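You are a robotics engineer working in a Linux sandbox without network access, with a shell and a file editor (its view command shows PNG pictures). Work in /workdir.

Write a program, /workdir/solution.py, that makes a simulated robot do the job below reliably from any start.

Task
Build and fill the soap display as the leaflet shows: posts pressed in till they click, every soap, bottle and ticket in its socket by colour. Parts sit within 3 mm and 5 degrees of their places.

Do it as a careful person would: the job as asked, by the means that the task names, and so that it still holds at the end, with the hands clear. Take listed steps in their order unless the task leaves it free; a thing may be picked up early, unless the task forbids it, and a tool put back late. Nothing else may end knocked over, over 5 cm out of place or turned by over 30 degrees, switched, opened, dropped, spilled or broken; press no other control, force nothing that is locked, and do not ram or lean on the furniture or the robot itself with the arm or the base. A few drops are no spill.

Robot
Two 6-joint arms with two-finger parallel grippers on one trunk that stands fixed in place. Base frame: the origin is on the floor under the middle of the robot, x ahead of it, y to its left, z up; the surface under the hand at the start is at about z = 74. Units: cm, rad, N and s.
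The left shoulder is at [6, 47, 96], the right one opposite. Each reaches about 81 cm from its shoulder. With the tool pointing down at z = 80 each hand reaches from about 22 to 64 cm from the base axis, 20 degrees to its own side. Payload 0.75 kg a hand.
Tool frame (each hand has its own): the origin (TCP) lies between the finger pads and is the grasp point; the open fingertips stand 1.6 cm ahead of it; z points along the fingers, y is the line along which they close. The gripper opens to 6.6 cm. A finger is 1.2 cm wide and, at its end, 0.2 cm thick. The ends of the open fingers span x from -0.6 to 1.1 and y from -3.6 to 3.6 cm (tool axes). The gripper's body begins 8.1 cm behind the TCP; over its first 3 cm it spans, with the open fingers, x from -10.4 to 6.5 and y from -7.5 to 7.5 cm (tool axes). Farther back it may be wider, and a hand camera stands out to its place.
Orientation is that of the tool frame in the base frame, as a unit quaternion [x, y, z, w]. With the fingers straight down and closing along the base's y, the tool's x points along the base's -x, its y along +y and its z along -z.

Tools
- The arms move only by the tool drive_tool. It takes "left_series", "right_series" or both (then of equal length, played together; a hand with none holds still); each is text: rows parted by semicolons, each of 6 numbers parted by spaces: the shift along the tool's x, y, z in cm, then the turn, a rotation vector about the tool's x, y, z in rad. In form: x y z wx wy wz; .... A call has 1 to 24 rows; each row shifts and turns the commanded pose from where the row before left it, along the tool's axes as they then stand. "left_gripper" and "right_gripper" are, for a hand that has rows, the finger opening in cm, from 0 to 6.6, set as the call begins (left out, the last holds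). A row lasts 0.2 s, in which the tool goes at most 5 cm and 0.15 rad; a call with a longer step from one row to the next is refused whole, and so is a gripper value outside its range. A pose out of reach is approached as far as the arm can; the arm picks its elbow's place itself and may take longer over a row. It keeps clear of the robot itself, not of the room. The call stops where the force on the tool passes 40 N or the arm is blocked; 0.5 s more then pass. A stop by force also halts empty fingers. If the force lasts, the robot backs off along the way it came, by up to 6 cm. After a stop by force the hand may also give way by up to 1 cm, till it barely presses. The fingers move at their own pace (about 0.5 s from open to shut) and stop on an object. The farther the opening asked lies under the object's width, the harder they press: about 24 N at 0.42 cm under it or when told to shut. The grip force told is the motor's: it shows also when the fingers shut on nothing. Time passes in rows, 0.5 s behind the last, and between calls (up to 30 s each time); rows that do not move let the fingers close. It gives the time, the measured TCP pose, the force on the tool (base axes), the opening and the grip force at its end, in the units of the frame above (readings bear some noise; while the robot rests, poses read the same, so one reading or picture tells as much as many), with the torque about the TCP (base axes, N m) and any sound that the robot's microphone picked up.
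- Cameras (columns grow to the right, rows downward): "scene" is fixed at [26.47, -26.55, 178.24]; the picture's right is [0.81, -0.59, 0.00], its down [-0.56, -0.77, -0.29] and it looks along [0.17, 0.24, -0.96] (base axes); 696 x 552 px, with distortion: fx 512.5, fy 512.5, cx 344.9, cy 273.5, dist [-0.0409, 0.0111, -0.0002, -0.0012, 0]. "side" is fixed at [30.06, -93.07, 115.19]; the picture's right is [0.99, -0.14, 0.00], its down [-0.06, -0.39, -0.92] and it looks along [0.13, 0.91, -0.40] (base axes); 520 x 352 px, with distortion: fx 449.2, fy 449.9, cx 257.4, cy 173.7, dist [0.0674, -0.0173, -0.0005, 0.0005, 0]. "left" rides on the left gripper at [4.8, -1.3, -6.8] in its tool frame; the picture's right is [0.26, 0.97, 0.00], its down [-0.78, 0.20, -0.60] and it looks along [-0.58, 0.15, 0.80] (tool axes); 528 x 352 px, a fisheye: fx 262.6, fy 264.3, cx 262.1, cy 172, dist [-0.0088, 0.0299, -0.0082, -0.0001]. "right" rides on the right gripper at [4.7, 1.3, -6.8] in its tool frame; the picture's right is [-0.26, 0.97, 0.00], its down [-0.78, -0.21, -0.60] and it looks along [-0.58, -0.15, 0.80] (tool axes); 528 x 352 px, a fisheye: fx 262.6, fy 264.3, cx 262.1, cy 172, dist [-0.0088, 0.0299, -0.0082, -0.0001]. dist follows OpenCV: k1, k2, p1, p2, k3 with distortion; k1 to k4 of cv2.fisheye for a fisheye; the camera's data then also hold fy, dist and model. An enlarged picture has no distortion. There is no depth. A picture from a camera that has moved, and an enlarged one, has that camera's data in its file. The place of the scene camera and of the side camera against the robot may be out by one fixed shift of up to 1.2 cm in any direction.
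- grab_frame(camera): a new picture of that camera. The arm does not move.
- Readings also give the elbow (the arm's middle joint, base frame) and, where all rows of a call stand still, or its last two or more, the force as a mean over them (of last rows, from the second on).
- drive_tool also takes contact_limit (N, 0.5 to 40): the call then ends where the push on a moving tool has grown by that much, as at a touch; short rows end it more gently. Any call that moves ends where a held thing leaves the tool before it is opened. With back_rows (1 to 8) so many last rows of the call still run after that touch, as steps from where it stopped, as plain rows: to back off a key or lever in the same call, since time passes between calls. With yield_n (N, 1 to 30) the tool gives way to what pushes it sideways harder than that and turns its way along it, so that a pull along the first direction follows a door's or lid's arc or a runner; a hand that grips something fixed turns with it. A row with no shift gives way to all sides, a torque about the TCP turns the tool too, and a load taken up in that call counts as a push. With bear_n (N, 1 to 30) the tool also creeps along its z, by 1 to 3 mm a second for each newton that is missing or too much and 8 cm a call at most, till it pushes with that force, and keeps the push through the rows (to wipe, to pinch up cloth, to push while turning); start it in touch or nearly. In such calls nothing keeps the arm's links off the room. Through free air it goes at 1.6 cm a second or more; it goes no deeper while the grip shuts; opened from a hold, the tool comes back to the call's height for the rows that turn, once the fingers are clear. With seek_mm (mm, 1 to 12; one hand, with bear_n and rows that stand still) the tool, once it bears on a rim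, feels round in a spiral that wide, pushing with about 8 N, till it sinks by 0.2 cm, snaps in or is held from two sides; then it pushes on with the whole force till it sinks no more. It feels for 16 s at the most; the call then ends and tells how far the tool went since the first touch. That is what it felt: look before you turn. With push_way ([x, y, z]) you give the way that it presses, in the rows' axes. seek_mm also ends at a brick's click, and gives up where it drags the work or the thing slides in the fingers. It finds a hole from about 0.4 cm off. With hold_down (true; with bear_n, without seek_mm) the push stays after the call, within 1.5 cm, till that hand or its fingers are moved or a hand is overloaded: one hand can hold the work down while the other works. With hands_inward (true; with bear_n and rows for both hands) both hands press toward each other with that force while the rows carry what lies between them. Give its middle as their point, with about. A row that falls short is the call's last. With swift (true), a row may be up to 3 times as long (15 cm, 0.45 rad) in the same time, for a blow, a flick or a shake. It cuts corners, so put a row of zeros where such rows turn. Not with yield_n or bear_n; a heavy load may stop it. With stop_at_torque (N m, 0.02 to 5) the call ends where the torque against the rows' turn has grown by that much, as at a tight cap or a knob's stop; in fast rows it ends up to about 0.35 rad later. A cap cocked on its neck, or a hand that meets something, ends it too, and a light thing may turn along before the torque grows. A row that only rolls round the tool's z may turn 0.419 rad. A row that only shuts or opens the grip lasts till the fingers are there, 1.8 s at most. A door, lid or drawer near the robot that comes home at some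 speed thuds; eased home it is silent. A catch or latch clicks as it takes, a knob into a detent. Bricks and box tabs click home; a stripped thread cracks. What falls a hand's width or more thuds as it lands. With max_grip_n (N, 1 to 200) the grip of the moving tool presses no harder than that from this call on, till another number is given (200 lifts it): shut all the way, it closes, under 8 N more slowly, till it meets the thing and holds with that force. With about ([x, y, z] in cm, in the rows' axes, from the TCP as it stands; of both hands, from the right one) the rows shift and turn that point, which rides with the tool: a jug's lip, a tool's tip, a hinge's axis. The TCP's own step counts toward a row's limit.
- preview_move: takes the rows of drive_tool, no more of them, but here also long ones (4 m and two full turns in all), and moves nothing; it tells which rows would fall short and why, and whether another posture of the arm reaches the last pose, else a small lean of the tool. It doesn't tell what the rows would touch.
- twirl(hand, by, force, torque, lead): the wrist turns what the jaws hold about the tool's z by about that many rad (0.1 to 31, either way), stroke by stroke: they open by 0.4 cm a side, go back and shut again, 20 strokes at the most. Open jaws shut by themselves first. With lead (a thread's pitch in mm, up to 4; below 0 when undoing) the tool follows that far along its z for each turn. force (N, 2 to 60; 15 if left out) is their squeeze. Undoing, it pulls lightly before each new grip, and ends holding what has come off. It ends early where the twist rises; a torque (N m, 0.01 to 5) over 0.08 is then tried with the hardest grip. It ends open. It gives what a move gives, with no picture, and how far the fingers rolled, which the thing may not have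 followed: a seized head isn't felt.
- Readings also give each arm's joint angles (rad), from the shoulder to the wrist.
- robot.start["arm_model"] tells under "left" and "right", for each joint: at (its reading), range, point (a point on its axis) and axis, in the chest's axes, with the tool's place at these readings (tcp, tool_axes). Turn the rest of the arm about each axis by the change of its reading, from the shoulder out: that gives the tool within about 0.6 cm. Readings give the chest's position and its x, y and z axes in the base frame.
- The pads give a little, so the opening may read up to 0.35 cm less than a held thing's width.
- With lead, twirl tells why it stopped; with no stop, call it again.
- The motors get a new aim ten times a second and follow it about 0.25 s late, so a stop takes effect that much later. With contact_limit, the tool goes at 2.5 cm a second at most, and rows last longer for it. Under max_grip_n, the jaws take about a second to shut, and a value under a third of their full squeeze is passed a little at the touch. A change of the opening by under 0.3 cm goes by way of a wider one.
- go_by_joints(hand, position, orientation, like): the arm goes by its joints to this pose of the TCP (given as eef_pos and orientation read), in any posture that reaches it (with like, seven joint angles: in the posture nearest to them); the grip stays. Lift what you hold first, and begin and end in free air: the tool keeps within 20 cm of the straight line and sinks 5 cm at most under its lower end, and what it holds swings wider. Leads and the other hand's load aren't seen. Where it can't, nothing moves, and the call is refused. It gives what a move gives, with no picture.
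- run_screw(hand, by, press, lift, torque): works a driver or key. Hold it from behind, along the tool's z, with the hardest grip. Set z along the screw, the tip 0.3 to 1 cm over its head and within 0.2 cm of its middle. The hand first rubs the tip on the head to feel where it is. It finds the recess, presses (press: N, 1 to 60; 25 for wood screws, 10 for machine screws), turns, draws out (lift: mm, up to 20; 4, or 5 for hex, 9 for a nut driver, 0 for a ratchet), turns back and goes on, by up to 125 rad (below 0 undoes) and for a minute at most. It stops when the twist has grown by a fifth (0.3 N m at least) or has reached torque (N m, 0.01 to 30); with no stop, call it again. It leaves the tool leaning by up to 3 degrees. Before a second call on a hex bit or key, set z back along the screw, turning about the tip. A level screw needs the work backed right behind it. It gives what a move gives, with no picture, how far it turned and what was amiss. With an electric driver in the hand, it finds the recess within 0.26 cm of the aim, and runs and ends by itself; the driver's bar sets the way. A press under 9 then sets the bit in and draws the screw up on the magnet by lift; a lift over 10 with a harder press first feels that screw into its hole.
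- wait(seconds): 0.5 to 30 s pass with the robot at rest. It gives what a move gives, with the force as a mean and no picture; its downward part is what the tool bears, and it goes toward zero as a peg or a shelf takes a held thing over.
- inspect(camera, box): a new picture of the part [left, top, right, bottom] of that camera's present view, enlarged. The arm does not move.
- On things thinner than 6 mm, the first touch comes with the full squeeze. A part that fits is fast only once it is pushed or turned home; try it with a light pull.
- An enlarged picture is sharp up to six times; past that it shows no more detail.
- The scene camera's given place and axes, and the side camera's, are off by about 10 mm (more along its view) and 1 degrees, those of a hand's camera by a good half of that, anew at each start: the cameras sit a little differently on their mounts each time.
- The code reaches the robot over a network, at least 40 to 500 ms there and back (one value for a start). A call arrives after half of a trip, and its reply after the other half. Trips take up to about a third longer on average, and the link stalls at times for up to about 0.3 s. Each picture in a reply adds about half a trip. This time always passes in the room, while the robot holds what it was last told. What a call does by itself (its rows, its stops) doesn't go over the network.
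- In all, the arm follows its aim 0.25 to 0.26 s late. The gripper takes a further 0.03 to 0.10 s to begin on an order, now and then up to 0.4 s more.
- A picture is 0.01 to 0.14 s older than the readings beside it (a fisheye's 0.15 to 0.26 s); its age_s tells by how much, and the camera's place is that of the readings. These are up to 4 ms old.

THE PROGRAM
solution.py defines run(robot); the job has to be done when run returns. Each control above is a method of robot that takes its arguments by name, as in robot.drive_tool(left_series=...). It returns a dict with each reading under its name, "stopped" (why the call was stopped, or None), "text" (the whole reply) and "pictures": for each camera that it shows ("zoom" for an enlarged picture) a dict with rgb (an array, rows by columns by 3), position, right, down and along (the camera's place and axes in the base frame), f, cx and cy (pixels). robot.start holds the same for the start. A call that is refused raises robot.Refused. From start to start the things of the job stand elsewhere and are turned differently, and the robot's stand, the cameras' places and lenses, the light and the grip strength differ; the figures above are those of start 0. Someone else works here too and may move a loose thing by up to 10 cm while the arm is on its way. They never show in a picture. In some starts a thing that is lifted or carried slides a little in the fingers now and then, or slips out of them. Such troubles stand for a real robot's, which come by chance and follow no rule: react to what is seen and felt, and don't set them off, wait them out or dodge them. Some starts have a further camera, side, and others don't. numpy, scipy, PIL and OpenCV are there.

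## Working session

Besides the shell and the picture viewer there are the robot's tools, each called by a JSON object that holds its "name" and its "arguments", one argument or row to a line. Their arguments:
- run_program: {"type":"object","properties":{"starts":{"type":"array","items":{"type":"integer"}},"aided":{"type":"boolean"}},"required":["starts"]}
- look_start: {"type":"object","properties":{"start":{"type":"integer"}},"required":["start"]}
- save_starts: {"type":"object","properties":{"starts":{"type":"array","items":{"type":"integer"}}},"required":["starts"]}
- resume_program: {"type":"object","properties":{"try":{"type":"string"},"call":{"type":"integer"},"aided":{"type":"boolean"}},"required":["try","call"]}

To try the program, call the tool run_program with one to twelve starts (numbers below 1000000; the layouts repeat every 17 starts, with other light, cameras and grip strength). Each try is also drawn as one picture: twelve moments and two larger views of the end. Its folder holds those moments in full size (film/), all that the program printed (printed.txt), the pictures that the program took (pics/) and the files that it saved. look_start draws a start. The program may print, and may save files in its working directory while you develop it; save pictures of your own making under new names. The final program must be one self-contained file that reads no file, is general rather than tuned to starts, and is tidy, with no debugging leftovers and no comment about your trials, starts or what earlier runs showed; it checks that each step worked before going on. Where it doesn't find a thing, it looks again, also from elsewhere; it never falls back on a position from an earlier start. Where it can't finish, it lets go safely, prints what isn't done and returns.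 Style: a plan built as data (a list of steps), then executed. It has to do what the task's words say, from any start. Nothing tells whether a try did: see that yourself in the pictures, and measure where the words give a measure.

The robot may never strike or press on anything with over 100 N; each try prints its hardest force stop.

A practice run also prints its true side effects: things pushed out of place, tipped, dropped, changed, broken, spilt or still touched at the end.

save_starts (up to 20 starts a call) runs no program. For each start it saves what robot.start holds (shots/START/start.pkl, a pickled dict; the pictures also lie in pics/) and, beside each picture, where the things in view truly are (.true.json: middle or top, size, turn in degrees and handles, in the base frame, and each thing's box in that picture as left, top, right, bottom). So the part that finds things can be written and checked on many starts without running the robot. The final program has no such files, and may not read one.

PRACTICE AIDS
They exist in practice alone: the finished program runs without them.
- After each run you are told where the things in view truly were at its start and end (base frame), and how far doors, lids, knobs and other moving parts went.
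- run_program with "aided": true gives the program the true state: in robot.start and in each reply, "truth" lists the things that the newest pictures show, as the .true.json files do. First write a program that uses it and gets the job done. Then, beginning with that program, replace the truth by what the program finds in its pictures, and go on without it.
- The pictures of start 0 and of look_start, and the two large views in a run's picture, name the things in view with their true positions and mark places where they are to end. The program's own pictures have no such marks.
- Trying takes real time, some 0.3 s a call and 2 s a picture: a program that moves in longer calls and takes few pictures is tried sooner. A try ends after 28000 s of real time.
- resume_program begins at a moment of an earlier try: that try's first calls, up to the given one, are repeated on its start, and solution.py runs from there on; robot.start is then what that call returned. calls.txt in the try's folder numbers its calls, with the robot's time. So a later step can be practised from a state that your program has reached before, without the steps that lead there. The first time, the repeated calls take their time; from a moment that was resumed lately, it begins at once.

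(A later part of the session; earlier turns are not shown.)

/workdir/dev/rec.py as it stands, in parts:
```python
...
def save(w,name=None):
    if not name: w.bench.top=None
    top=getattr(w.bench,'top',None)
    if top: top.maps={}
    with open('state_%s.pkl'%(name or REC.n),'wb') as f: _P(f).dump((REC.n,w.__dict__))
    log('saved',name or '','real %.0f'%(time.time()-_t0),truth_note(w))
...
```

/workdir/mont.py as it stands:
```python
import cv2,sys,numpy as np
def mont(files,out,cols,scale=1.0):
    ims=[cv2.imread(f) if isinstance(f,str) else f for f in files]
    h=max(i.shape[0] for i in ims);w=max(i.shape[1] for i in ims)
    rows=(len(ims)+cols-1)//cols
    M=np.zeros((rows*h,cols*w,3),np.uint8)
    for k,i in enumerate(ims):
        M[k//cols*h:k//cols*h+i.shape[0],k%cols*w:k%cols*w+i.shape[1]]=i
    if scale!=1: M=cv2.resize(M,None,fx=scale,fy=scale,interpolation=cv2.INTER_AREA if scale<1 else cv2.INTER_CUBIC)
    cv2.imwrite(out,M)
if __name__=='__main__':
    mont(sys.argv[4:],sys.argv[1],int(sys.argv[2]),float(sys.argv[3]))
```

{"name": "run_program", "arguments": {
  "starts": [269,270,271,272,273,274,275,276,277,281,283,284]
}}

```text
start 269: the program ran to its end; ended at 1886 s after 1057 calls; force stops 0; side effects: none; picture: runs/024_start269/film.png
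truly, at the start (base frame, cm): display base middle [48.7, -3.8, 75.1], turned -91.0 degrees; shelf support middle [34.1, -42.8, 74.6], turned 130.0 degrees; shelf support middle [52.0, -38.3, 74.6], turned 84.0 degrees; bottle shelf middle [32.2, -4.1, 74.9], turned -88.0 degrees; header board middle [58.0, -33.0, 77.9], turned -90.0 degrees; pink soap box middle [57.2, 24.5, 77.3], turned -78.0 degrees; pink price ticket middle [36.7, 17.5, 76.1], turned -90.0 degrees; yellow soap box middle [59.4, 17.9, 77.3], turned 56.0 degrees; yellow price ticket middle [48.1, 17.5, 76.1], turned -90.0 degrees; green soap box middle [48.8, 25.9, 77.3], turned -139.0 degrees; green price ticket middle [40.5, 17.5, 76.1], turned -90.0 degrees; blue soap box middle [40.3, 29.3, 77.3], turned -124.0 degrees; blue price ticket middle [32.9, 17.5, 76.1], turned -90.0 degrees; purple soap box middle [53.2, 17.7, 77.3], turned 41.0 degrees; purple price ticket middle [44.3, 17.5, 76.1], turned -90.0 degrees; orange hand wash bottle middle [50.8, 33.3, 78.6], turned -3.0 degrees
truly, at the end (base frame, cm): display base middle [41.6, 2.6, 75.1], turned -168.0 degrees; shelf support middle [30.1, -2.5, 78.9], turned 12.0 degrees; shelf support middle [54.2, 2.6, 78.9], turned 12.0 degrees; bottle shelf middle [42.2, 0.1, 82.6], turned -168.0 degrees; header board middle [43.0, -3.9, 99.0], turned -168.0 degrees; pink soap box middle [52.1, 7.6, 78.3], turned -169.0 degrees; pink price ticket middle [51.3, 11.4, 76.7], turned 11.0 degrees; yellow soap box middle [46.5, 6.5, 78.3], turned 12.0 degrees; yellow price ticket middle [45.8, 10.3, 76.7], turned -168.0 degrees; green soap box middle [41.1, 5.4, 78.3], turned -168.0 degrees; green price ticket middle [40.3, 9.1, 76.7], turned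 -168.0 degrees; blue soap box middle [35.6, 4.2, 78.3], turned 12.0 degrees; blue price ticket middle [34.8, 8.0, 76.7], turned 12.0 degrees; purple soap box middle [30.2, 3.1, 78.3], turned 12.0 degrees; purple price ticket middle [29.3, 6.8, 76.7], turned -168.0 degrees; orange hand wash bottle middle [34.2, -1.6, 86.9], turned 28.0 degrees
Taking stock, as there is no way to bring the white post to its seat.
The display is built and filled.

start 270: the program ran to its end; ended at 1714 s after 1140 calls; force stops 1, the hardest at 40 N; side effects: none; picture: runs/024_start270/film.png
truly, at the start (base frame, cm): display base middle [56.5, -7.4, 75.1], turned -81.0 degrees; shelf support middle [37.8, -44.5, 74.6], turned 86.0 degrees; shelf support middle [51.6, -42.6, 74.6], turned 95.0 degrees; bottle shelf middle [37.6, -10.6, 74.9], turned -75.0 degrees; header board middle [63.0, -38.0, 77.9], turned -90.0 degrees; pink soap box middle [49.9, 24.9, 77.3], turned 72.0 degrees; pink price ticket middle [41.7, 12.5, 76.1], turned -90.0 degrees; yellow soap box middle [39.2, 24.1, 77.3], turned 88.0 degrees; yellow price ticket middle [53.1, 12.5, 76.1], turned -90.0 degrees; green soap box middle [68.1, 23.8, 77.3], turned -137.0 degrees; green price ticket middle [45.5, 12.5, 76.1], turned -90.0 degrees; blue soap box middle [63.6, 11.5, 77.3], turned 12.0 degrees; blue price ticket middle [37.9, 12.5, 76.1], turned -90.0 degrees; purple soap box middle [61.3, 18.8, 77.3], turned -144.0 degrees; purple price ticket middle [49.3, 12.5, 76.1], turned -90.0 degrees; orange hand wash bottle middle [55.7, 25.4, 78.6], turned 84.0 degrees
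truly, at the end (base frame, cm): display base middle [42.1, -4.6, 75.1], turned -169.0 degrees; shelf support middle [30.5, -9.4, 78.9], turned 11.0 degrees; shelf support middle [54.6, -4.9, 78.9], turned 11.0 degrees; bottle shelf middle [42.5, -7.2, 82.6], turned -169.0 degrees; header board middle [43.2, -11.0, 99.0], turned -169.0 degrees; pink soap box middle [52.6, 0.3, 78.3], turned 10.0 degrees; pink price ticket middle [51.9, 4.1, 76.7], turned -169.0 degrees; yellow soap box middle [47.1, -0.7, 78.3], turned 11.0 degrees; yellow price ticket middle [46.4, 3.0, 76.7], turned -170.0 degrees; green soap box middle [41.6, -1.8, 78.3], turned -169.0 degrees; green price ticket middle [40.8, 2.0, 76.7], turned -169.0 degrees; blue soap box middle [36.1, -2.8, 78.3], turned 11.0 degrees; blue price ticket middle [35.4, 1.0, 76.7], turned -169.0 degrees; purple soap box middle [30.6, -3.8, 78.3], turned -169.0 degrees; purple price ticket middle [29.9, -0.1, 76.7], turned -170.0 degrees; orange hand wash bottle middle [34.6, -8.7, 86.9], turned 151.0 degrees
Taking stock, as the wood support has slipped out of the fingers.
Taking stock, as the right arm was stopped (stopped in row 1 (right hand): the force on the tool passed its limit at 40 N (the readings are from after the stop); the commanded pose is now the measured one).
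The display is built and filled.

start 271: the program ran to its end; ended at 1447 s after 1036 calls; force stops 0; side effects: none; picture: runs/024_start271/film.png
truly, at the start (base frame, cm): display base middle [44.3, -9.3, 75.1], turned -93.0 degrees; shelf support middle [30.6, -43.2, 74.6], turned 94.0 degrees; shelf support middle [43.3, -44.4, 74.6], turned 116.0 degrees; bottle shelf middle [28.8, -5.3, 74.9], turned -84.0 degrees; header board middle [53.0, -38.0, 77.9], turned -90.0 degrees; pink soap box middle [37.1, 30.9, 77.3], turned 40.0 degrees; pink price ticket middle [31.7, 12.5, 76.1], turned -90.0 degrees; yellow soap box middle [49.9, 9.4, 77.3], turned 178.0 degrees; yellow price ticket middle [43.1, 12.5, 76.1], turned -90.0 degrees; green soap box middle [54.6, 16.7, 77.3], turned 87.0 degrees; green price ticket middle [35.5, 12.5, 76.1], turned -90.0 degrees; blue soap box middle [55.5, 31.7, 77.3], turned -15.0 degrees; blue price ticket middle [27.9, 12.5, 76.1], turned -90.0 degrees; purple soap box middle [37.3, 21.7, 77.3], turned 1.0 degrees; purple price ticket middle [39.3, 12.5, 76.1], turned -90.0 degrees; orange hand wash bottle middle [46.4, 24.6, 78.6], turned 80.0 degrees
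truly, at the end (base frame, cm): display base middle [41.5, -1.2, 75.1], turned -177.0 degrees; shelf support middle [54.0, -3.2, 78.9], turned 3.0 degrees; shelf support middle [29.4, -4.5, 78.9], turned 3.0 degrees; bottle shelf middle [41.7, -3.9, 82.6], turned -177.0 degrees; header board middle [41.9, -7.9, 99.0], turned -177.0 degrees; pink soap box middle [52.6, 2.2, 78.3], turned 3.0 degrees; pink price ticket middle [52.4, 6.0, 76.7], turned 3.0 degrees; yellow soap box middle [47.0, 1.9, 78.3], turned -177.0 degrees; yellow price ticket middle [46.8, 5.7, 76.7], turned -177.0 degrees; green soap box middle [41.4, 1.6, 78.3], turned 3.0 degrees; green price ticket middle [41.2, 5.4, 76.7], turned 3.0 degrees; blue soap box middle [35.9, 1.3, 78.3], turned 3.0 degrees; blue price ticket middle [35.6, 5.1, 76.7], turned 3.0 degrees; purple soap box middle [30.3, 1.0, 78.3], turned 3.0 degrees; purple price ticket middle [30.0, 4.8, 76.7], turned -177.0 degrees; orange hand wash bottle middle [33.6, -4.4, 86.9], turned 123.0 degrees
The display is built and filled.

start 272: the program ran to its end; ended at 2034 s after 1172 calls; force stops 0; side effects: none; picture: runs/024_start272/film.png
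truly, at the start (base frame, cm): display base middle [50.8, -6.7, 75.1], turned -87.0 degrees; shelf support middle [35.2, -40.3, 74.6], turned 117.0 degrees; shelf support middle [45.7, -45.1, 74.6], turned 84.0 degrees; bottle shelf middle [33.6, -6.9, 74.9], turned 97.0 degrees; header board middle [58.0, -38.0, 77.9], turned -90.0 degrees; pink soap box middle [43.2, 24.6, 77.3], turned -72.0 degrees; pink price ticket middle [36.7, 12.5, 76.1], turned -90.0 degrees; yellow soap box middle [33.3, 23.4, 77.3], turned 20.0 degrees; yellow price ticket middle [48.1, 12.5, 76.1], turned -90.0 degrees; green soap box middle [56.2, 20.0, 77.3], turned 130.0 degrees; green price ticket middle [40.5, 12.5, 76.1], turned -90.0 degrees; blue soap box middle [63.4, 5.3, 77.3], turned -116.0 degrees; blue price ticket middle [32.9, 12.5, 76.1], turned -90.0 degrees; purple soap box middle [49.8, 25.5, 77.3], turned 37.0 degrees; purple price ticket middle [44.3, 12.5, 76.1], turned -90.0 degrees; orange hand wash bottle middle [62.4, 27.2, 78.6], turned 4.0 degrees
truly, at the end (base frame, cm): display base middle [44.6, -2.9, 75.1], turned -167.0 degrees; shelf support middle [57.2, -2.8, 78.9], turned 13.0 degrees; shelf support middle [33.2, -8.2, 78.9], turned 13.0 degrees; bottle shelf middle [45.3, -5.5, 82.6], turned 13.0 degrees; header board middle [45.9, -9.4, 99.0], turned -167.0 degrees; pink soap box middle [55.0, 2.4, 78.3], turned -167.0 degrees; pink price ticket middle [54.1, 6.1, 76.7], turned -168.0 degrees; yellow soap box middle [49.5, 1.1, 78.3], turned -167.0 degrees; yellow price ticket middle [48.6, 4.8, 76.7], turned -167.0 degrees; green soap box middle [44.0, -0.1, 78.3], turned 13.0 degrees; green price ticket middle [43.2, 3.6, 76.7], turned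 -167.0 degrees; blue soap box middle [38.5, -1.4, 78.3], turned -167.0 degrees; blue price ticket middle [37.7, 2.4, 76.7], turned 13.0 degrees; purple soap box middle [33.1, -2.6, 78.3], turned 12.0 degrees; purple price ticket middle [32.2, 1.1, 76.7], turned -167.0 degrees; orange hand wash bottle middle [37.4, -7.4, 86.9], turned 56.0 degrees
The display is built and filled.

start 273: the program ran to its end; ended at 1712 s after 1167 calls; force stops 0; side effects: none; picture: runs/024_start273/film.png
truly, at the start (base frame, cm): display base middle [52.9, -9.6, 75.1], turned -96.0 degrees; shelf support middle [35.0, -42.9, 74.6], turned 92.0 degrees; shelf support middle [55.4, -46.2, 74.6], turned 75.0 degrees; bottle shelf middle [36.0, -10.3, 74.9], turned -87.0 degrees; header board middle [63.0, -38.0, 77.9], turned -90.0 degrees; pink soap box middle [59.7, 16.3, 77.3], turned 165.0 degrees; pink price ticket middle [41.7, 12.5, 76.1], turned -90.0 degrees; yellow soap box middle [31.8, 10.5, 77.3], turned -71.0 degrees; yellow price ticket middle [53.1, 12.5, 76.1], turned -90.0 degrees; green soap box middle [66.7, 24.6, 77.3], turned -49.0 degrees; green price ticket middle [45.5, 12.5, 76.1], turned -90.0 degrees; blue soap box middle [56.3, 23.0, 77.3], turned 98.0 degrees; blue price ticket middle [37.9, 12.5, 76.1], turned -90.0 degrees; purple soap box middle [66.3, 9.1, 77.3], turned -57.0 degrees; purple price ticket middle [49.3, 12.5, 76.1], turned -90.0 degrees; orange hand wash bottle middle [51.8, 34.0, 78.6], turned 101.0 degrees
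truly, at the end (base frame, cm): display base middle [41.2, -1.2, 75.1], turned -175.0 degrees; shelf support middle [29.2, -4.8, 78.9], turned 5.0 degrees; shelf support middle [53.7, -2.6, 78.9], turned 5.0 degrees; bottle shelf middle [41.4, -3.7, 82.6], turned -175.0 degrees; header board middle [41.8, -7.7, 99.0], turned -175.0 degrees; pink soap box middle [52.2, 2.7, 78.3], turned 5.0 degrees; pink price ticket middle [51.8, 6.5, 76.7], turned -175.0 degrees; yellow soap box middle [46.6, 2.2, 78.3], turned -175.0 degrees; yellow price ticket middle [46.3, 6.0, 76.7], turned -175.0 degrees; green soap box middle [41.0, 1.7, 78.3], turned -175.0 degrees; green price ticket middle [40.7, 5.5, 76.7], turned -175.0 degrees; blue soap box middle [35.5, 1.2, 78.3], turned 5.0 degrees; blue price ticket middle [35.1, 5.0, 76.7], turned -175.0 degrees; purple soap box middle [29.9, 0.7, 78.3], turned 5.0 degrees; purple price ticket middle [29.5, 4.5, 76.7], turned -175.0 degrees; orange hand wash bottle middle [49.6, -3.0, 86.9], turned 104.0 degrees
Taking stock, as the wood support has slipped out of the fingers.
The display is built and filled.

start 274: the program ran to its end; ended at 1764 s after 1337 calls; force stops 0; side effects: none; picture: runs/024_start274/film.png
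truly, at the start (base frame, cm): display base middle [52.5, 3.3, 75.1], turned -95.0 degrees; shelf support middle [35.0, -33.0, 74.6], turned 78.0 degrees; shelf support middle [52.3, -31.2, 74.6], turned 99.0 degrees; bottle shelf middle [29.7, 2.6, 74.9], turned -88.0 degrees; header board middle [58.0, -28.0, 77.9], turned -90.0 degrees; pink soap box middle [59.3, 36.5, 77.3], turned -168.0 degrees; pink price ticket middle [36.7, 22.5, 76.1], turned -90.0 degrees; yellow soap box middle [39.9, 29.8, 77.3], turned -124.0 degrees; yellow price ticket middle [48.1, 22.5, 76.1], turned -90.0 degrees; green soap box middle [55.6, 26.8, 77.3], turned 162.0 degrees; green price ticket middle [40.5, 22.5, 76.1], turned -90.0 degrees; blue soap box middle [34.1, 32.8, 77.3], turned 68.0 degrees; blue price ticket middle [32.9, 22.5, 76.1], turned -90.0 degrees; purple soap box middle [41.4, 36.2, 77.3], turned 92.0 degrees; purple price ticket middle [44.3, 22.5, 76.1], turned -90.0 degrees; orange hand wash bottle middle [51.4, 34.2, 78.6], turned 170.0 degrees
truly, at the end (base frame, cm): display base middle [47.1, 2.4, 75.1], turned -100.0 degrees; shelf support middle [51.9, 14.1, 78.9], turned -100.0 degrees; shelf support middle [47.5, -10.1, 78.9], turned 80.0 degrees; bottle shelf middle [49.8, 2.1, 82.6], turned -100.0 degrees; header board middle [53.6, 1.3, 99.0], turned -100.0 degrees; pink soap box middle [46.3, 14.0, 78.3], turned -100.0 degrees; pink price ticket middle [42.5, 14.6, 76.7], turned 80.0 degrees; yellow soap box middle [45.3, 8.4, 78.3], turned 80.0 degrees; yellow price ticket middle [41.5, 9.1, 76.7], turned -100.0 degrees; green soap box middle [44.3, 3.0, 78.3], turned -101.0 degrees; green price ticket middle [40.5, 3.6, 76.7],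 turned 80.0 degrees; blue soap box middle [43.3, -2.6, 78.3], turned -100.0 degrees; blue price ticket middle [39.5, -1.9, 76.7], turned 80.0 degrees; purple soap box middle [42.3, -8.1, 78.3], turned -100.0 degrees; purple price ticket middle [38.5, -7.4, 76.7], turned -100.0 degrees; orange hand wash bottle middle [48.4, -5.9, 86.9], turned -111.0 degrees
Taking stock, as the fingers do not get round the wood support.
Taking stock, as the fingers do not get round the wood support.
Taking stock, as the pink soap has slipped out of the fingers.
The display is built and filled.

start 275: the program ran to its end; ended at 1701 s after 1204 calls; force stops 0; side effects: none; picture: runs/024_start275/film.png
truly, at the start (base frame, cm): display base middle [53.5, -4.0, 75.1], turned -90.0 degrees; shelf support middle [35.6, -38.8, 74.6], turned 74.0 degrees; shelf support middle [50.3, -39.6, 74.6], turned 72.0 degrees; bottle shelf middle [34.3, -2.3, 74.9], turned -91.0 degrees; header board middle [58.0, -33.0, 77.9], turned -90.0 degrees; pink soap box middle [65.2, 35.3, 77.3], turned -60.0 degrees; pink price ticket middle [36.7, 17.5, 76.1], turned -90.0 degrees; yellow soap box middle [29.2, 36.1, 77.3], turned -7.0 degrees; yellow price ticket middle [48.1, 17.5, 76.1], turned -90.0 degrees; green soap box middle [58.1, 18.6, 77.3], turned -121.0 degrees; green price ticket middle [40.5, 17.5, 76.1], turned -90.0 degrees; blue soap box middle [41.2, 9.3, 77.3], turned 83.0 degrees; blue price ticket middle [32.9, 17.5, 76.1], turned -90.0 degrees; purple soap box middle [62.6, 29.4, 77.3], turned -22.0 degrees; purple price ticket middle [44.3, 17.5, 76.1], turned -90.0 degrees; orange hand wash bottle middle [42.5, 35.4, 78.6], turned 135.0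 degrees
truly, at the end (base frame, cm): display base middle [48.5, -3.6, 75.1], turned -113.0 degrees; shelf support middle [45.9, -15.8, 78.9], turned 67.0 degrees; shelf support middle [55.7, 6.7, 78.9], turned 67.0 degrees; bottle shelf middle [50.8, -4.5, 82.6], turned -113.0 degrees; header board middle [54.5, -6.4, 99.0], turned -113.0 degrees; pink soap box middle [50.3, 7.8, 78.3], turned -113.0 degrees; pink price ticket middle [46.8, 9.3, 76.7], turned 67.0 degrees; yellow soap box middle [48.0, 2.7, 78.3], turned 67.0 degrees; yellow price ticket middle [44.6, 4.2, 76.7], turned -113.0 degrees; green soap box middle [45.9, -2.5, 78.3], turned -114.0 degrees; green price ticket middle [42.3, -0.9, 76.7], turned 67.0 degrees; blue soap box middle [43.6, -7.6, 78.3], turned 67.0 degrees; blue price ticket middle [40.1, -6.0, 76.7], turned 67.0 degrees; purple soap box middle [41.3, -12.7, 78.3], turned -114.0 degrees; purple price ticket middle [37.9, -11.2, 76.7], turned -114.0 degrees; orange hand wash bottle middle [54.0, 2.9, 86.9], turned -119.0 degrees
Taking stock, as the green soap has slipped out of the fingers.
The display is built and filled.

start 276: the program ran to its end; ended at 1485 s after 1125 calls; force stops 0; side effects: none; picture: runs/024_start276/film.png
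truly, at the start (base frame, cm): display base middle [48.4, -0.9, 75.1], turned -90.0 degrees; shelf support middle [32.6, -40.9, 74.6], turned 91.0 degrees; shelf support middle [43.7, -39.8, 74.6], turned 70.0 degrees; bottle shelf middle [34.4, -5.0, 74.9], turned -88.0 degrees; header board middle [58.0, -33.0, 77.9], turned -90.0 degrees; pink soap box middle [28.1, 13.7, 77.3], turned 106.0 degrees; pink price ticket middle [36.7, 17.5, 76.1], turned -90.0 degrees; yellow soap box middle [47.4, 28.5, 77.3], turned 17.0 degrees; yellow price ticket middle [48.1, 17.5, 76.1], turned -90.0 degrees; green soap box middle [64.9, 28.7, 77.3], turned 70.0 degrees; green price ticket middle [40.5, 17.5, 76.1], turned -90.0 degrees; blue soap box middle [65.1, 17.3, 77.3], turned -178.0 degrees; blue price ticket middle [32.9, 17.5, 76.1], turned -90.0 degrees; purple soap box middle [27.0, -0.6, 77.3], turned 17.0 degrees; purple price ticket middle [44.3, 17.5, 76.1], turned -90.0 degrees; orange hand wash bottle middle [55.6, 26.7, 78.6], turned -138.0 degrees
truly, at the end (base frame, cm): display base middle [39.0, -8.7, 75.1], turned -116.0 degrees; shelf support middle [35.9, -20.8, 78.9], turned 64.0 degrees; shelf support middle [46.7, 1.3, 78.9], turned 64.0 degrees; bottle shelf middle [41.3, -9.7, 82.6], turned 64.0 degrees; header board middle [44.9, -11.5, 99.0], turned -116.0 degrees; pink soap box middle [41.4, 2.7, 78.3], turned -116.0 degrees; pink price ticket middle [37.9, 4.3, 76.7], turned 64.0 degrees; yellow soap box middle [38.9, -2.4, 78.3], turned 64.0 degrees; yellow price ticket middle [35.4, -0.7, 76.7], turned -116.0 degrees; green soap box middle [36.3, -7.3, 78.3], turned 64.0 degrees; green price ticket middle [33.0, -5.8, 76.7],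 turned -116.0 degrees; blue soap box middle [33.9, -12.5, 78.3], turned -116.0 degrees; blue price ticket middle [30.5, -10.8, 76.7], turned 64.0 degrees; purple soap box middle [31.5, -17.4, 78.3], turned -116.0 degrees; purple price ticket middle [28.1, -15.8, 76.7], turned 64.0 degrees; orange hand wash bottle middle [37.7, -17.1, 86.9], turned -75.0 degrees
Taking stock, as the wood support has slipped out of the fingers.
The display is built and filled.

start 277: the program ran to its end; ended at 2895 s after 1813 calls; force stops 3, the hardest at 40 N; side effects: soap wash is still touched; picture: runs/024_start277/film.png
truly, at the start (base frame, cm): display base middle [49.5, -3.5, 75.1], turned -90.0 degrees; shelf support middle [31.7, -38.6, 74.6], turned 111.0 degrees; shelf support middle [46.1, -37.9, 74.6], turned 73.0 degrees; bottle shelf middle [30.9, -1.0, 74.9], turned -94.0 degrees; header board middle [58.0, -33.0, 77.9], turned -90.0 degrees; pink soap box middle [51.2, 26.1, 77.3], turned 115.0 degrees; pink price ticket middle [36.7, 17.5, 76.1], turned -90.0 degrees; yellow soap box middle [30.3, 28.7, 77.3], turned -8.0 degrees; yellow price ticket middle [48.1, 17.5, 76.1], turned -90.0 degrees; green soap box middle [65.3, 3.1, 77.3], turned -133.0 degrees; green price ticket middle [40.5, 17.5, 76.1], turned -90.0 degrees; blue soap box middle [67.0, 9.6, 77.3], turned -128.0 degrees; blue price ticket middle [32.9, 17.5, 76.1], turned -90.0 degrees; purple soap box middle [45.3, 27.9, 77.3], turned -69.0 degrees; purple price ticket middle [44.3, 17.5, 76.1], turned -90.0 degrees; orange hand wash bottle middle [55.9, 37.7, 78.6], turned -90.0 degrees
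truly, at the end (base frame, cm): display base middle [46.2, 0.1, 75.1], turned -164.0 degrees; shelf support middle [35.0, -5.7, 78.9], turned 16.0 degrees; shelf support middle [58.7, 0.9, 78.9], turned 16.0 degrees; bottle shelf middle [46.8, -2.3, 82.6], turned -165.0 degrees; header board middle [48.0, -6.3, 99.0], turned -164.0 degrees; pink soap box middle [56.1, 5.9, 78.3], turned 16.0 degrees; pink price ticket middle [55.2, 9.5, 76.7], turned -165.0 degrees; yellow soap box middle [50.8, 4.4, 78.3], turned 15.0 degrees; yellow price ticket middle [49.8, 8.0, 76.7], turned -165.0 degrees; green soap box middle [45.5, 2.8, 78.3], turned -164.0 degrees; green price ticket middle [44.4, 6.5, 76.7], turned -165.0 degrees; blue soap box middle [40.1, 1.3, 78.3], turned -165.0 degrees; blue price ticket middle [39.1, 5.0, 76.7], turned 16.0 degrees; purple soap box middle [34.6, -0.1, 78.3], turned -164.0 degrees; purple price ticket middle [33.6, 3.5, 76.7], turned -164.0 degrees; orange hand wash bottle middle [54.5, -0.2, 86.9], turned -77.0 degrees
Taking stock, as the wood support has slipped out of the fingers.
Taking stock, as the orange bottle has slipped out of the fingers.
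The orange bottle is nowhere to be seen.
Taking stock, as the blue soap has slipped out of the fingers.
The orange bottle is nowhere to be seen.
Taking stock, as the right arm was stopped (stopped in row 6 (right hand): the force on the tool passed its limit at 40 N (the readings are from after the stop); the commanded pose is now the measured one).
The orange bottle is nowhere to be seen.
Taking stock, as there is no way to bring the blue soap to its seat.
The orange bottle is nowhere to be seen.
Taking stock, as the right arm was stopped (stopped in row 2 (right hand): the force on the tool passed its limit at 40 N (the readings are from after the stop); the commanded pose is now the measured one).
The orange bottle is nowhere to be seen.
Taking stock, as the right arm was stopped (stopped in row 3 (right hand): the force on the tool passed its limit at 40 N (the readings are from after the stop); the commanded pose is now the measured one).
The orange bottle is nowhere to be seen.
The orange bottle is nowhere to be seen.
Not done: a orange bottle is not in its place.

start 281: the program ran to its end; ended at 1311 s after 1012 calls; force stops 0; side effects: none; picture: runs/024_start281/film.png
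truly, at the start (base frame, cm): display base middle [49.8, 3.4, 75.1], turned 98.0 degrees; shelf support middle [34.9, -37.9, 74.6], turned 76.0 degrees; shelf support middle [50.4, -34.8, 74.6], turned 117.0 degrees; bottle shelf middle [31.8, -0.5, 74.9], turned 77.0 degrees; header board middle [58.0, -28.0, 77.9], turned -90.0 degrees; pink soap box middle [56.5, 28.1, 77.3], turned 82.0 degrees; pink price ticket middle [36.7, 22.5, 76.1], turned -90.0 degrees; yellow soap box middle [29.7, 43.5, 77.3], turned -19.0 degrees; yellow price ticket middle [48.1, 22.5, 76.1], turned -90.0 degrees; green soap box middle [41.2, 31.9, 77.3], turned -130.0 degrees; green price ticket middle [40.5, 22.5, 76.1], turned -90.0 degrees; blue soap box middle [30.4, 29.2, 77.3], turned 166.0 degrees; blue price ticket middle [32.9, 22.5, 76.1], turned -90.0 degrees; purple soap box middle [49.8, 30.2, 77.3], turned -51.0 degrees; purple price ticket middle [44.3, 22.5, 76.1], turned -90.0 degrees; orange hand wash bottle middle [44.6, 39.7, 78.6], turned -80.0 degrees
truly, at the end (base frame, cm): display base middle [38.4, 8.0, 75.1], turned 175.0 degrees; shelf support middle [26.0, 6.5, 78.9], turned -5.0 degrees; shelf support middle [50.5, 4.2, 78.9], turned 175.0 degrees; bottle shelf middle [38.3, 5.3, 82.6], turned 175.0 degrees; header board middle [37.7, 1.4, 99.0], turned 175.0 degrees; pink soap box middle [49.9, 9.9, 78.3], turned -5.0 degrees; pink price ticket middle [50.1, 13.6, 76.7], turned -5.0 degrees; yellow soap box middle [44.3, 10.4, 78.3], turned -5.0 degrees; yellow price ticket middle [44.6, 14.2, 76.7], turned 174.0 degrees; green soap box middle [38.7, 10.8, 78.3], turned -5.0 degrees; green price ticket middle [39.1, 14.6, 76.7], turned -6.0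 degrees; blue soap box middle [33.1, 11.3, 78.3], turned 175.0 degrees; blue price ticket middle [33.4, 15.2, 76.7], turned -5.0 degrees; purple soap box middle [27.5, 11.8, 78.3], turned 175.0 degrees; purple price ticket middle [27.9, 15.7, 76.7], turned 175.0 degrees; orange hand wash bottle middle [46.3, 4.5, 86.9], turned -63.0 degrees
The display is built and filled.

start 283: the program ran to its end; ended at 2235 s after 1285 calls; force stops 0; side effects: none; picture: runs/024_start283/film.png
truly, at the start (base frame, cm): display base middle [58.8, -3.7, 75.1], turned -90.0 degrees; shelf support middle [38.8, -40.2, 74.6], turned 90.0 degrees; shelf support middle [55.7, -39.9, 74.6], turned 56.0 degrees; bottle shelf middle [43.4, -2.9, 74.9], turned -80.0 degrees; header board middle [63.0, -33.0, 77.9], turned -90.0 degrees; pink soap box middle [33.8, 3.2, 77.3], turned -87.0 degrees; pink price ticket middle [41.7, 17.5, 76.1], turned -90.0 degrees; yellow soap box middle [54.9, 24.4, 77.3], turned 130.0 degrees; yellow price ticket middle [53.1, 17.5, 76.1], turned -90.0 degrees; green soap box middle [69.4, 17.1, 77.3], turned -91.0 degrees; green price ticket middle [45.5, 17.5, 76.1], turned -90.0 degrees; blue soap box middle [40.3, 28.5, 77.3], turned -126.0 degrees; blue price ticket middle [37.9, 17.5, 76.1], turned -90.0 degrees; purple soap box middle [47.9, 31.2, 77.3], turned -167.0 degrees; purple price ticket middle [49.3, 17.5, 76.1], turned -90.0 degrees; orange hand wash bottle middle [56.0, 31.2, 78.6], turned -116.0 degrees
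truly, at the end (base frame, cm): display base middle [47.8, -4.5, 75.1], turned -115.0 degrees; shelf support middle [45.0, -16.8, 78.9], turned 65.0 degrees; shelf support middle [55.3, 5.5, 78.9], turned -115.0 degrees; bottle shelf middle [50.1, -5.6, 82.6], turned -115.0 degrees; header board middle [53.8, -7.5, 99.0], turned -115.0 degrees; pink soap box middle [49.9, 6.9, 78.3], turned -115.0 degrees; pink price ticket middle [46.4, 8.5, 76.7], turned -115.0 degrees; yellow soap box middle [47.6, 1.7, 78.3], turned 65.0 degrees; yellow price ticket middle [44.1, 3.4, 76.7], turned -115.0 degrees; green soap box middle [45.2, -3.2, 78.3], turned -115.0 degrees; green price ticket middle [41.8, -1.7, 76.7], turned -115.0 degrees; blue soap box middle [42.9, -8.4, 78.3], turned -114.0 degrees; blue price ticket middle [39.4, -6.8, 76.7], turned -114.0 degrees; purple soap box middle [40.5, -13.4, 78.3], turned -115.0 degrees; purple price ticket middle [37.1, -11.9, 76.7], turned -115.0 degrees; orange hand wash bottle middle [53.5, 1.8, 86.9], turned -33.0 degrees
Taking stock, as the pink soap has slipped out of the fingers.
Taking stock, as the wood base is no longer where it was.
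The display is built and filled.

start 284: the program ran to its end; ended at 1641 s after 1196 calls; force stops 0; side effects: none; picture: runs/024_start284/film.png
truly, at the start (base frame, cm): display base middle [47.4, 4.5, 75.1], turned 91.0 degrees; shelf support middle [34.7, -31.8, 74.6], turned 98.0 degrees; shelf support middle [42.4, -31.0, 74.6], turned 86.0 degrees; bottle shelf middle [31.2, 0.0, 74.9], turned -88.0 degrees; header board middle [58.0, -28.0, 77.9], turned -90.0 degrees; pink soap box middle [61.1, 4.9, 77.3], turned 150.0 degrees; pink price ticket middle [36.7, 22.5, 76.1], turned -90.0 degrees; yellow soap box middle [57.1, 27.8, 77.3], turned -138.0 degrees; yellow price ticket middle [48.1, 22.5, 76.1], turned -90.0 degrees; green soap box middle [60.6, 15.8, 77.3], turned -97.0 degrees; green price ticket middle [40.5, 22.5, 76.1], turned -90.0 degrees; blue soap box middle [35.3, 33.5, 77.3], turned 95.0 degrees; blue price ticket middle [32.9, 22.5, 76.1], turned -90.0 degrees; purple soap box middle [43.3, 33.3, 77.3], turned 36.0 degrees; purple price ticket middle [44.3, 22.5, 76.1], turned -90.0 degrees; orange hand wash bottle middle [46.9, 39.3, 78.6], turned 97.0 degrees
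truly, at the end (base frame, cm): display base middle [40.6, 4.3, 75.1], turned 174.0 degrees; shelf support middle [28.1, 2.9, 78.9], turned 174.0 degrees; shelf support middle [52.5, 0.3, 78.9], turned 174.0 degrees; bottle shelf middle [40.3, 1.6, 82.6], turned -6.0 degrees; header board middle [39.9, -2.3, 99.0], turned 174.0 degrees; pink soap box middle [52.0, 5.9, 78.3], turned -6.0 degrees; pink price ticket middle [52.4, 9.7, 76.7], turned 174.0 degrees; yellow soap box middle [46.5, 6.5, 78.3], turned 174.0 degrees; yellow price ticket middle [46.9, 10.3, 76.7], turned 174.0 degrees; green soap box middle [40.9, 7.1, 78.3], turned 174.0 degrees; green price ticket middle [41.3, 10.9, 76.7], turned -6.0 degrees; blue soap box middle [35.3, 7.7, 78.3], turned -6.0 degrees; blue price ticket middle [35.7, 11.5, 76.7], turned -6.0 degrees; purple soap box middle [29.8, 8.3, 78.3], turned -6.0 degrees; purple price ticket middle [30.2, 12.1, 76.7], turned 174.0 degrees; orange hand wash bottle middle [32.3, 2.3, 86.9], turned 111.0 degrees
Taking stock, as the wood shelf has slipped out of the fingers.
Backing off, as the left arm was stopped (stopped (right hand): the held thing left the tool; the commanded pose is now the measured one).
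Taking stock, as the white post is no longer where it was.
The display is built and filled.
```

View /workdir/runs/024_start277/film.png

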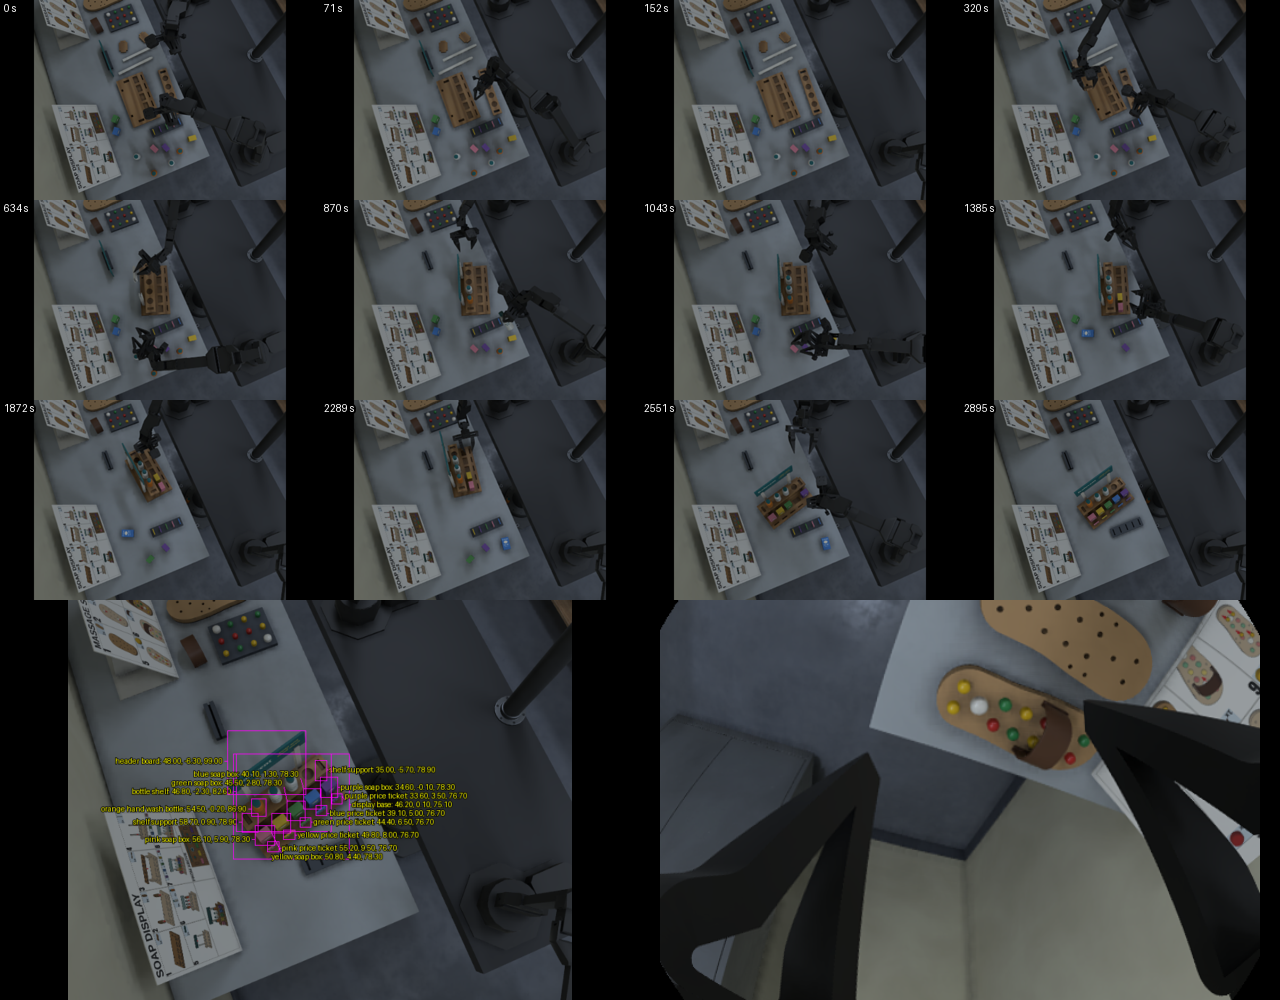

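```bash
cd /workdir; ls runs/024_start277 runs/024_start277/film; ls runs/024_start277/pics | wc -l; grep -n -i "stopped\|thud\|left the" runs/024_start277/calls.txt | cut -c1-250 | head -20; head -3 runs/024_start277/calls.txt | cut -c1-300
```

```text
runs/024_start277:
calls.txt
film
film.png
pics
printed.txt
solution.py

runs/024_start277/film:
00_0s.png
01_71s.png
02_152s.png
03_320s.png
04_634s.png
05_870s.png
06_1043s.png
07_1385s.png
08_1872s.png
09_2289s.png
10_2551s.png
11_2895s.png
980
1 2.1 s go_by_joints
2 4.1 s go_by_joints
3 6.9 s go_by_joints
```

```bash
cd /workdir && ls runs/024_start277/pics | head -5; awk '$2>800 && $2<1060' runs/024_start277/calls.txt | awk '{printf "%s:%s:%s ", $1,$2,substr($4,1,5)}'; python3 mont.py v/a.png 2 1 runs/024_start277/film/05_870s.png runs/024_start277/film/06_1043s.png runs/024_start277/film/08_1872s.png runs/024_start277/film/11_2895s.png
```

```text
000_left.json
000_left.png
000_right.json
000_right.png
000_scene.json
493:804.9:drive 494:810.4:drive 495:812.4:drive 496:813.8:go_by 497:815.3:drive 498:817.8:go_by 499:819.0:wait 500:819.2:grab_ 501:820.6:wait 502:820.9:inspe 503:821.2:inspe 504:823.8:drive 505:824.7:drive 506:825.7:drive 507:826.6:drive 508:827.5:drive 509:828.5:drive 510:829.7:wait 511:830.0:grab_ 512:830.3:inspe 513:830.7:inspe 514:832.9:drive 515:835.2:drive 516:836.5:wait 517:836.7:grab_ 518:837.1:inspe 519:837.4:inspe 520:839.9:go_by 521:841.5:go_by 522:842.7:drive 523:844.3:go_by 524:848.2:go_by 525:849.5:go_by 526:850.8:drive 527:852.1:wait 528:852.3:grab_ 529:855.4:drive 530:856.8:drive 531:858.3:drive 532:859.3:drive 533:861.0:go_by 534:866.8:drive 535:869.9:drive 536:872.3:go_by 537:874.3:drive 538:875.9:wait 539:876.1:grab_ 540:877.5:wait 541:877.7:inspe 542:878.1:inspe 543:880.5:drive 544:881.5:drive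 545:882.5:drive 546:883.5:drive 547:884.4:drive 548:885.4:drive 549:886.3:drive 550:887.6:wait 551:887.8:grab_ 552:888.2:inspe 553:888.5:inspe 554:890.8:drive 555:893.1:drive 556:894.4:wait 557:894.6:grab_ 558:895.0:inspe 559:895.4:inspe 560:899.7:go_by 561:900.7:drive 562:902.0:drive 563:903.9:go_by 564:906.8:go_by 565:908.9:go_by 566:910.1:wait 567:910.3:grab_ 568:913.5:drive 569:914.8:drive 570:916.9:drive 571:917.9:drive 572:923.8:drive 573:925.5:drive 574:928.3:go_by 575:929.8:drive 576:931.5:go_by 577:935.0:go_by 578:938.3:go_by 579:938.5:grab_ 580:938.9:inspe 581:939.2:inspe 582:939.6:inspe 583:940.0:inspe 584:940.3:inspe 585:940.7:inspe 586:943.9:go_by 587:947.3:go_by 588:948.5:go_by 589:950.1:drive 590:953.2:go_by 591:954.4:wait 592:954.6:inspe 593:956.0:wait 594:956.2:inspe 595:956.6:inspe 596:959.6:go_by 597:961.8:go_by 598:965.3:go_by 599:966.6:go_by 600:967.9:wait 601:968.1:inspe 602:969.5:wait 603:969.7:inspe 604:970.1:inspe 605:973.1:go_by 606:975.3:go_by 607:977.4:go_by 608:979.3:go_by 609:980.5:wait 610:980.7:inspe 611:982.1:wait 612:982.4:inspe 613:982.7:inspe 614:985.0:go_by 615:986.2:go_by 616:988.6:go_by 617:989.8:go_by 618:991.0:wait 619:991.3:inspe 620:992.6:wait 621:992.9:inspe 622:993.3:inspe 623:995.5:go_by 624:998.2:go_by 625:999.6:go_by 626:1000.9:wait 627:1001.1:inspe 628:1002.4:wait 629:1002.7:inspe 630:1003.1:inspe 631:1007.9:go_by 632:1010.0:go_by 633:1011.2:wait 634:1011.5:grab_ 635:1014.7:go_by 636:1014.9:inspe 637:1016.3:wait 638:1016.5:inspe 639:1016.9:inspe 640:1019.1:go_by 641:1020.3:go_by 642:1021.7:go_by 643:1024.3:go_by 644:1025.5:wait 645:1025.8:inspe 646:1027.1:wait 647:1027.3:inspe 648:1027.7:inspe 649:1031.0:go_by 650:1033.1:go_by 651:1035.0:go_by 652:1038.0:go_by 653:1039.3:wait 654:1039.5:grab_ 655:1042.9:go_by 656:1044.4:go_by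 657:1046.9:go_by 658:1048.3:go_by 659:1049.5:go_by 660:1050.8:wait 661:1051.0:inspe 662:1052.4:wait 663:1052.6:inspe 664:1052.9:inspe 665:1056.8:go_by 666:1058.3:go_by 667:1059.9:go_by 
```

View /workdir/v/a.png

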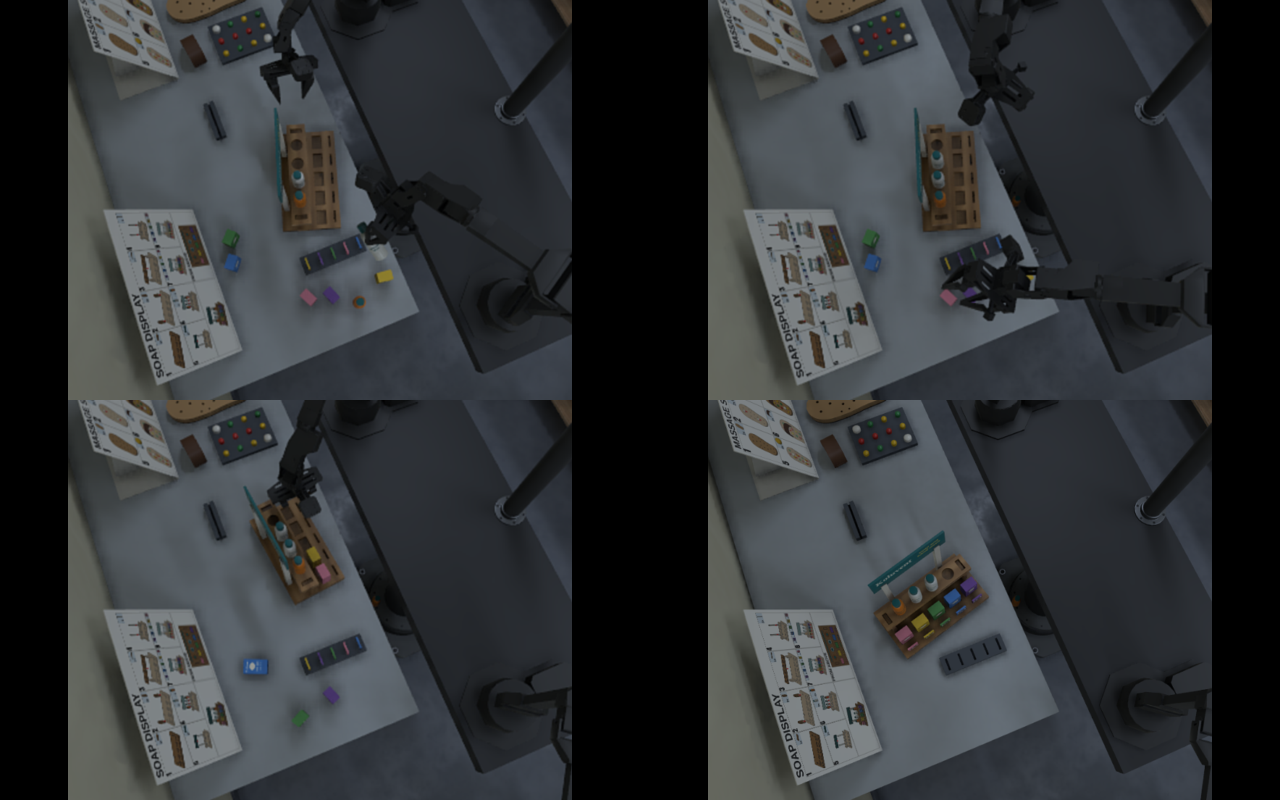

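```bash
cd /workdir && cat > dev/ends.py <<'E'
import sys,glob
from PIL import Image,ImageDraw
run=sys.argv[1]
ds=sorted(glob.glob(f'runs/{run}_start*'))
W=440
M=Image.new('RGB',(W*4,400*((len(ds)+3)//4)))
for i,d in enumerate(ds):
    f=sorted(glob.glob(d+'/film/*.png'))[-1]
    im=Image.open(f).convert('RGB')
    w,h=im.size
    import numpy as np
    a=np.asarray(im).astype(float)
    # teal header
    m=(a[...,1]>a[...,0]*1.5)&(a[...,2]>a[...,0]*1.5)&(a[...,1]>40)&(abs(a[...,1]-a[...,2])<25)
    ys,xs=np.nonzero(m); cx,cy=(np.median(xs),np.median(ys)) if len(xs) else (w/2,h/2)
    r=h*.27
    c=im.crop((int(cx-r*1.1),int(cy-r),int(cx+r*1.1),int(cy+r))).resize((W,400),Image.LANCZOS)
    b=np.asarray(c).astype(float); c=Image.fromarray(np.clip(b*130/b.mean(),0,255).astype('uint8'))
    ImageDraw.Draw(c).text((4,4),d.split('_')[-1],fill='red')
    M.paste(c,(i%4*W,i//4*400))
M.save('v/a.png')
E
python3 dev/ends.py 024
```

```text
(no output)
```

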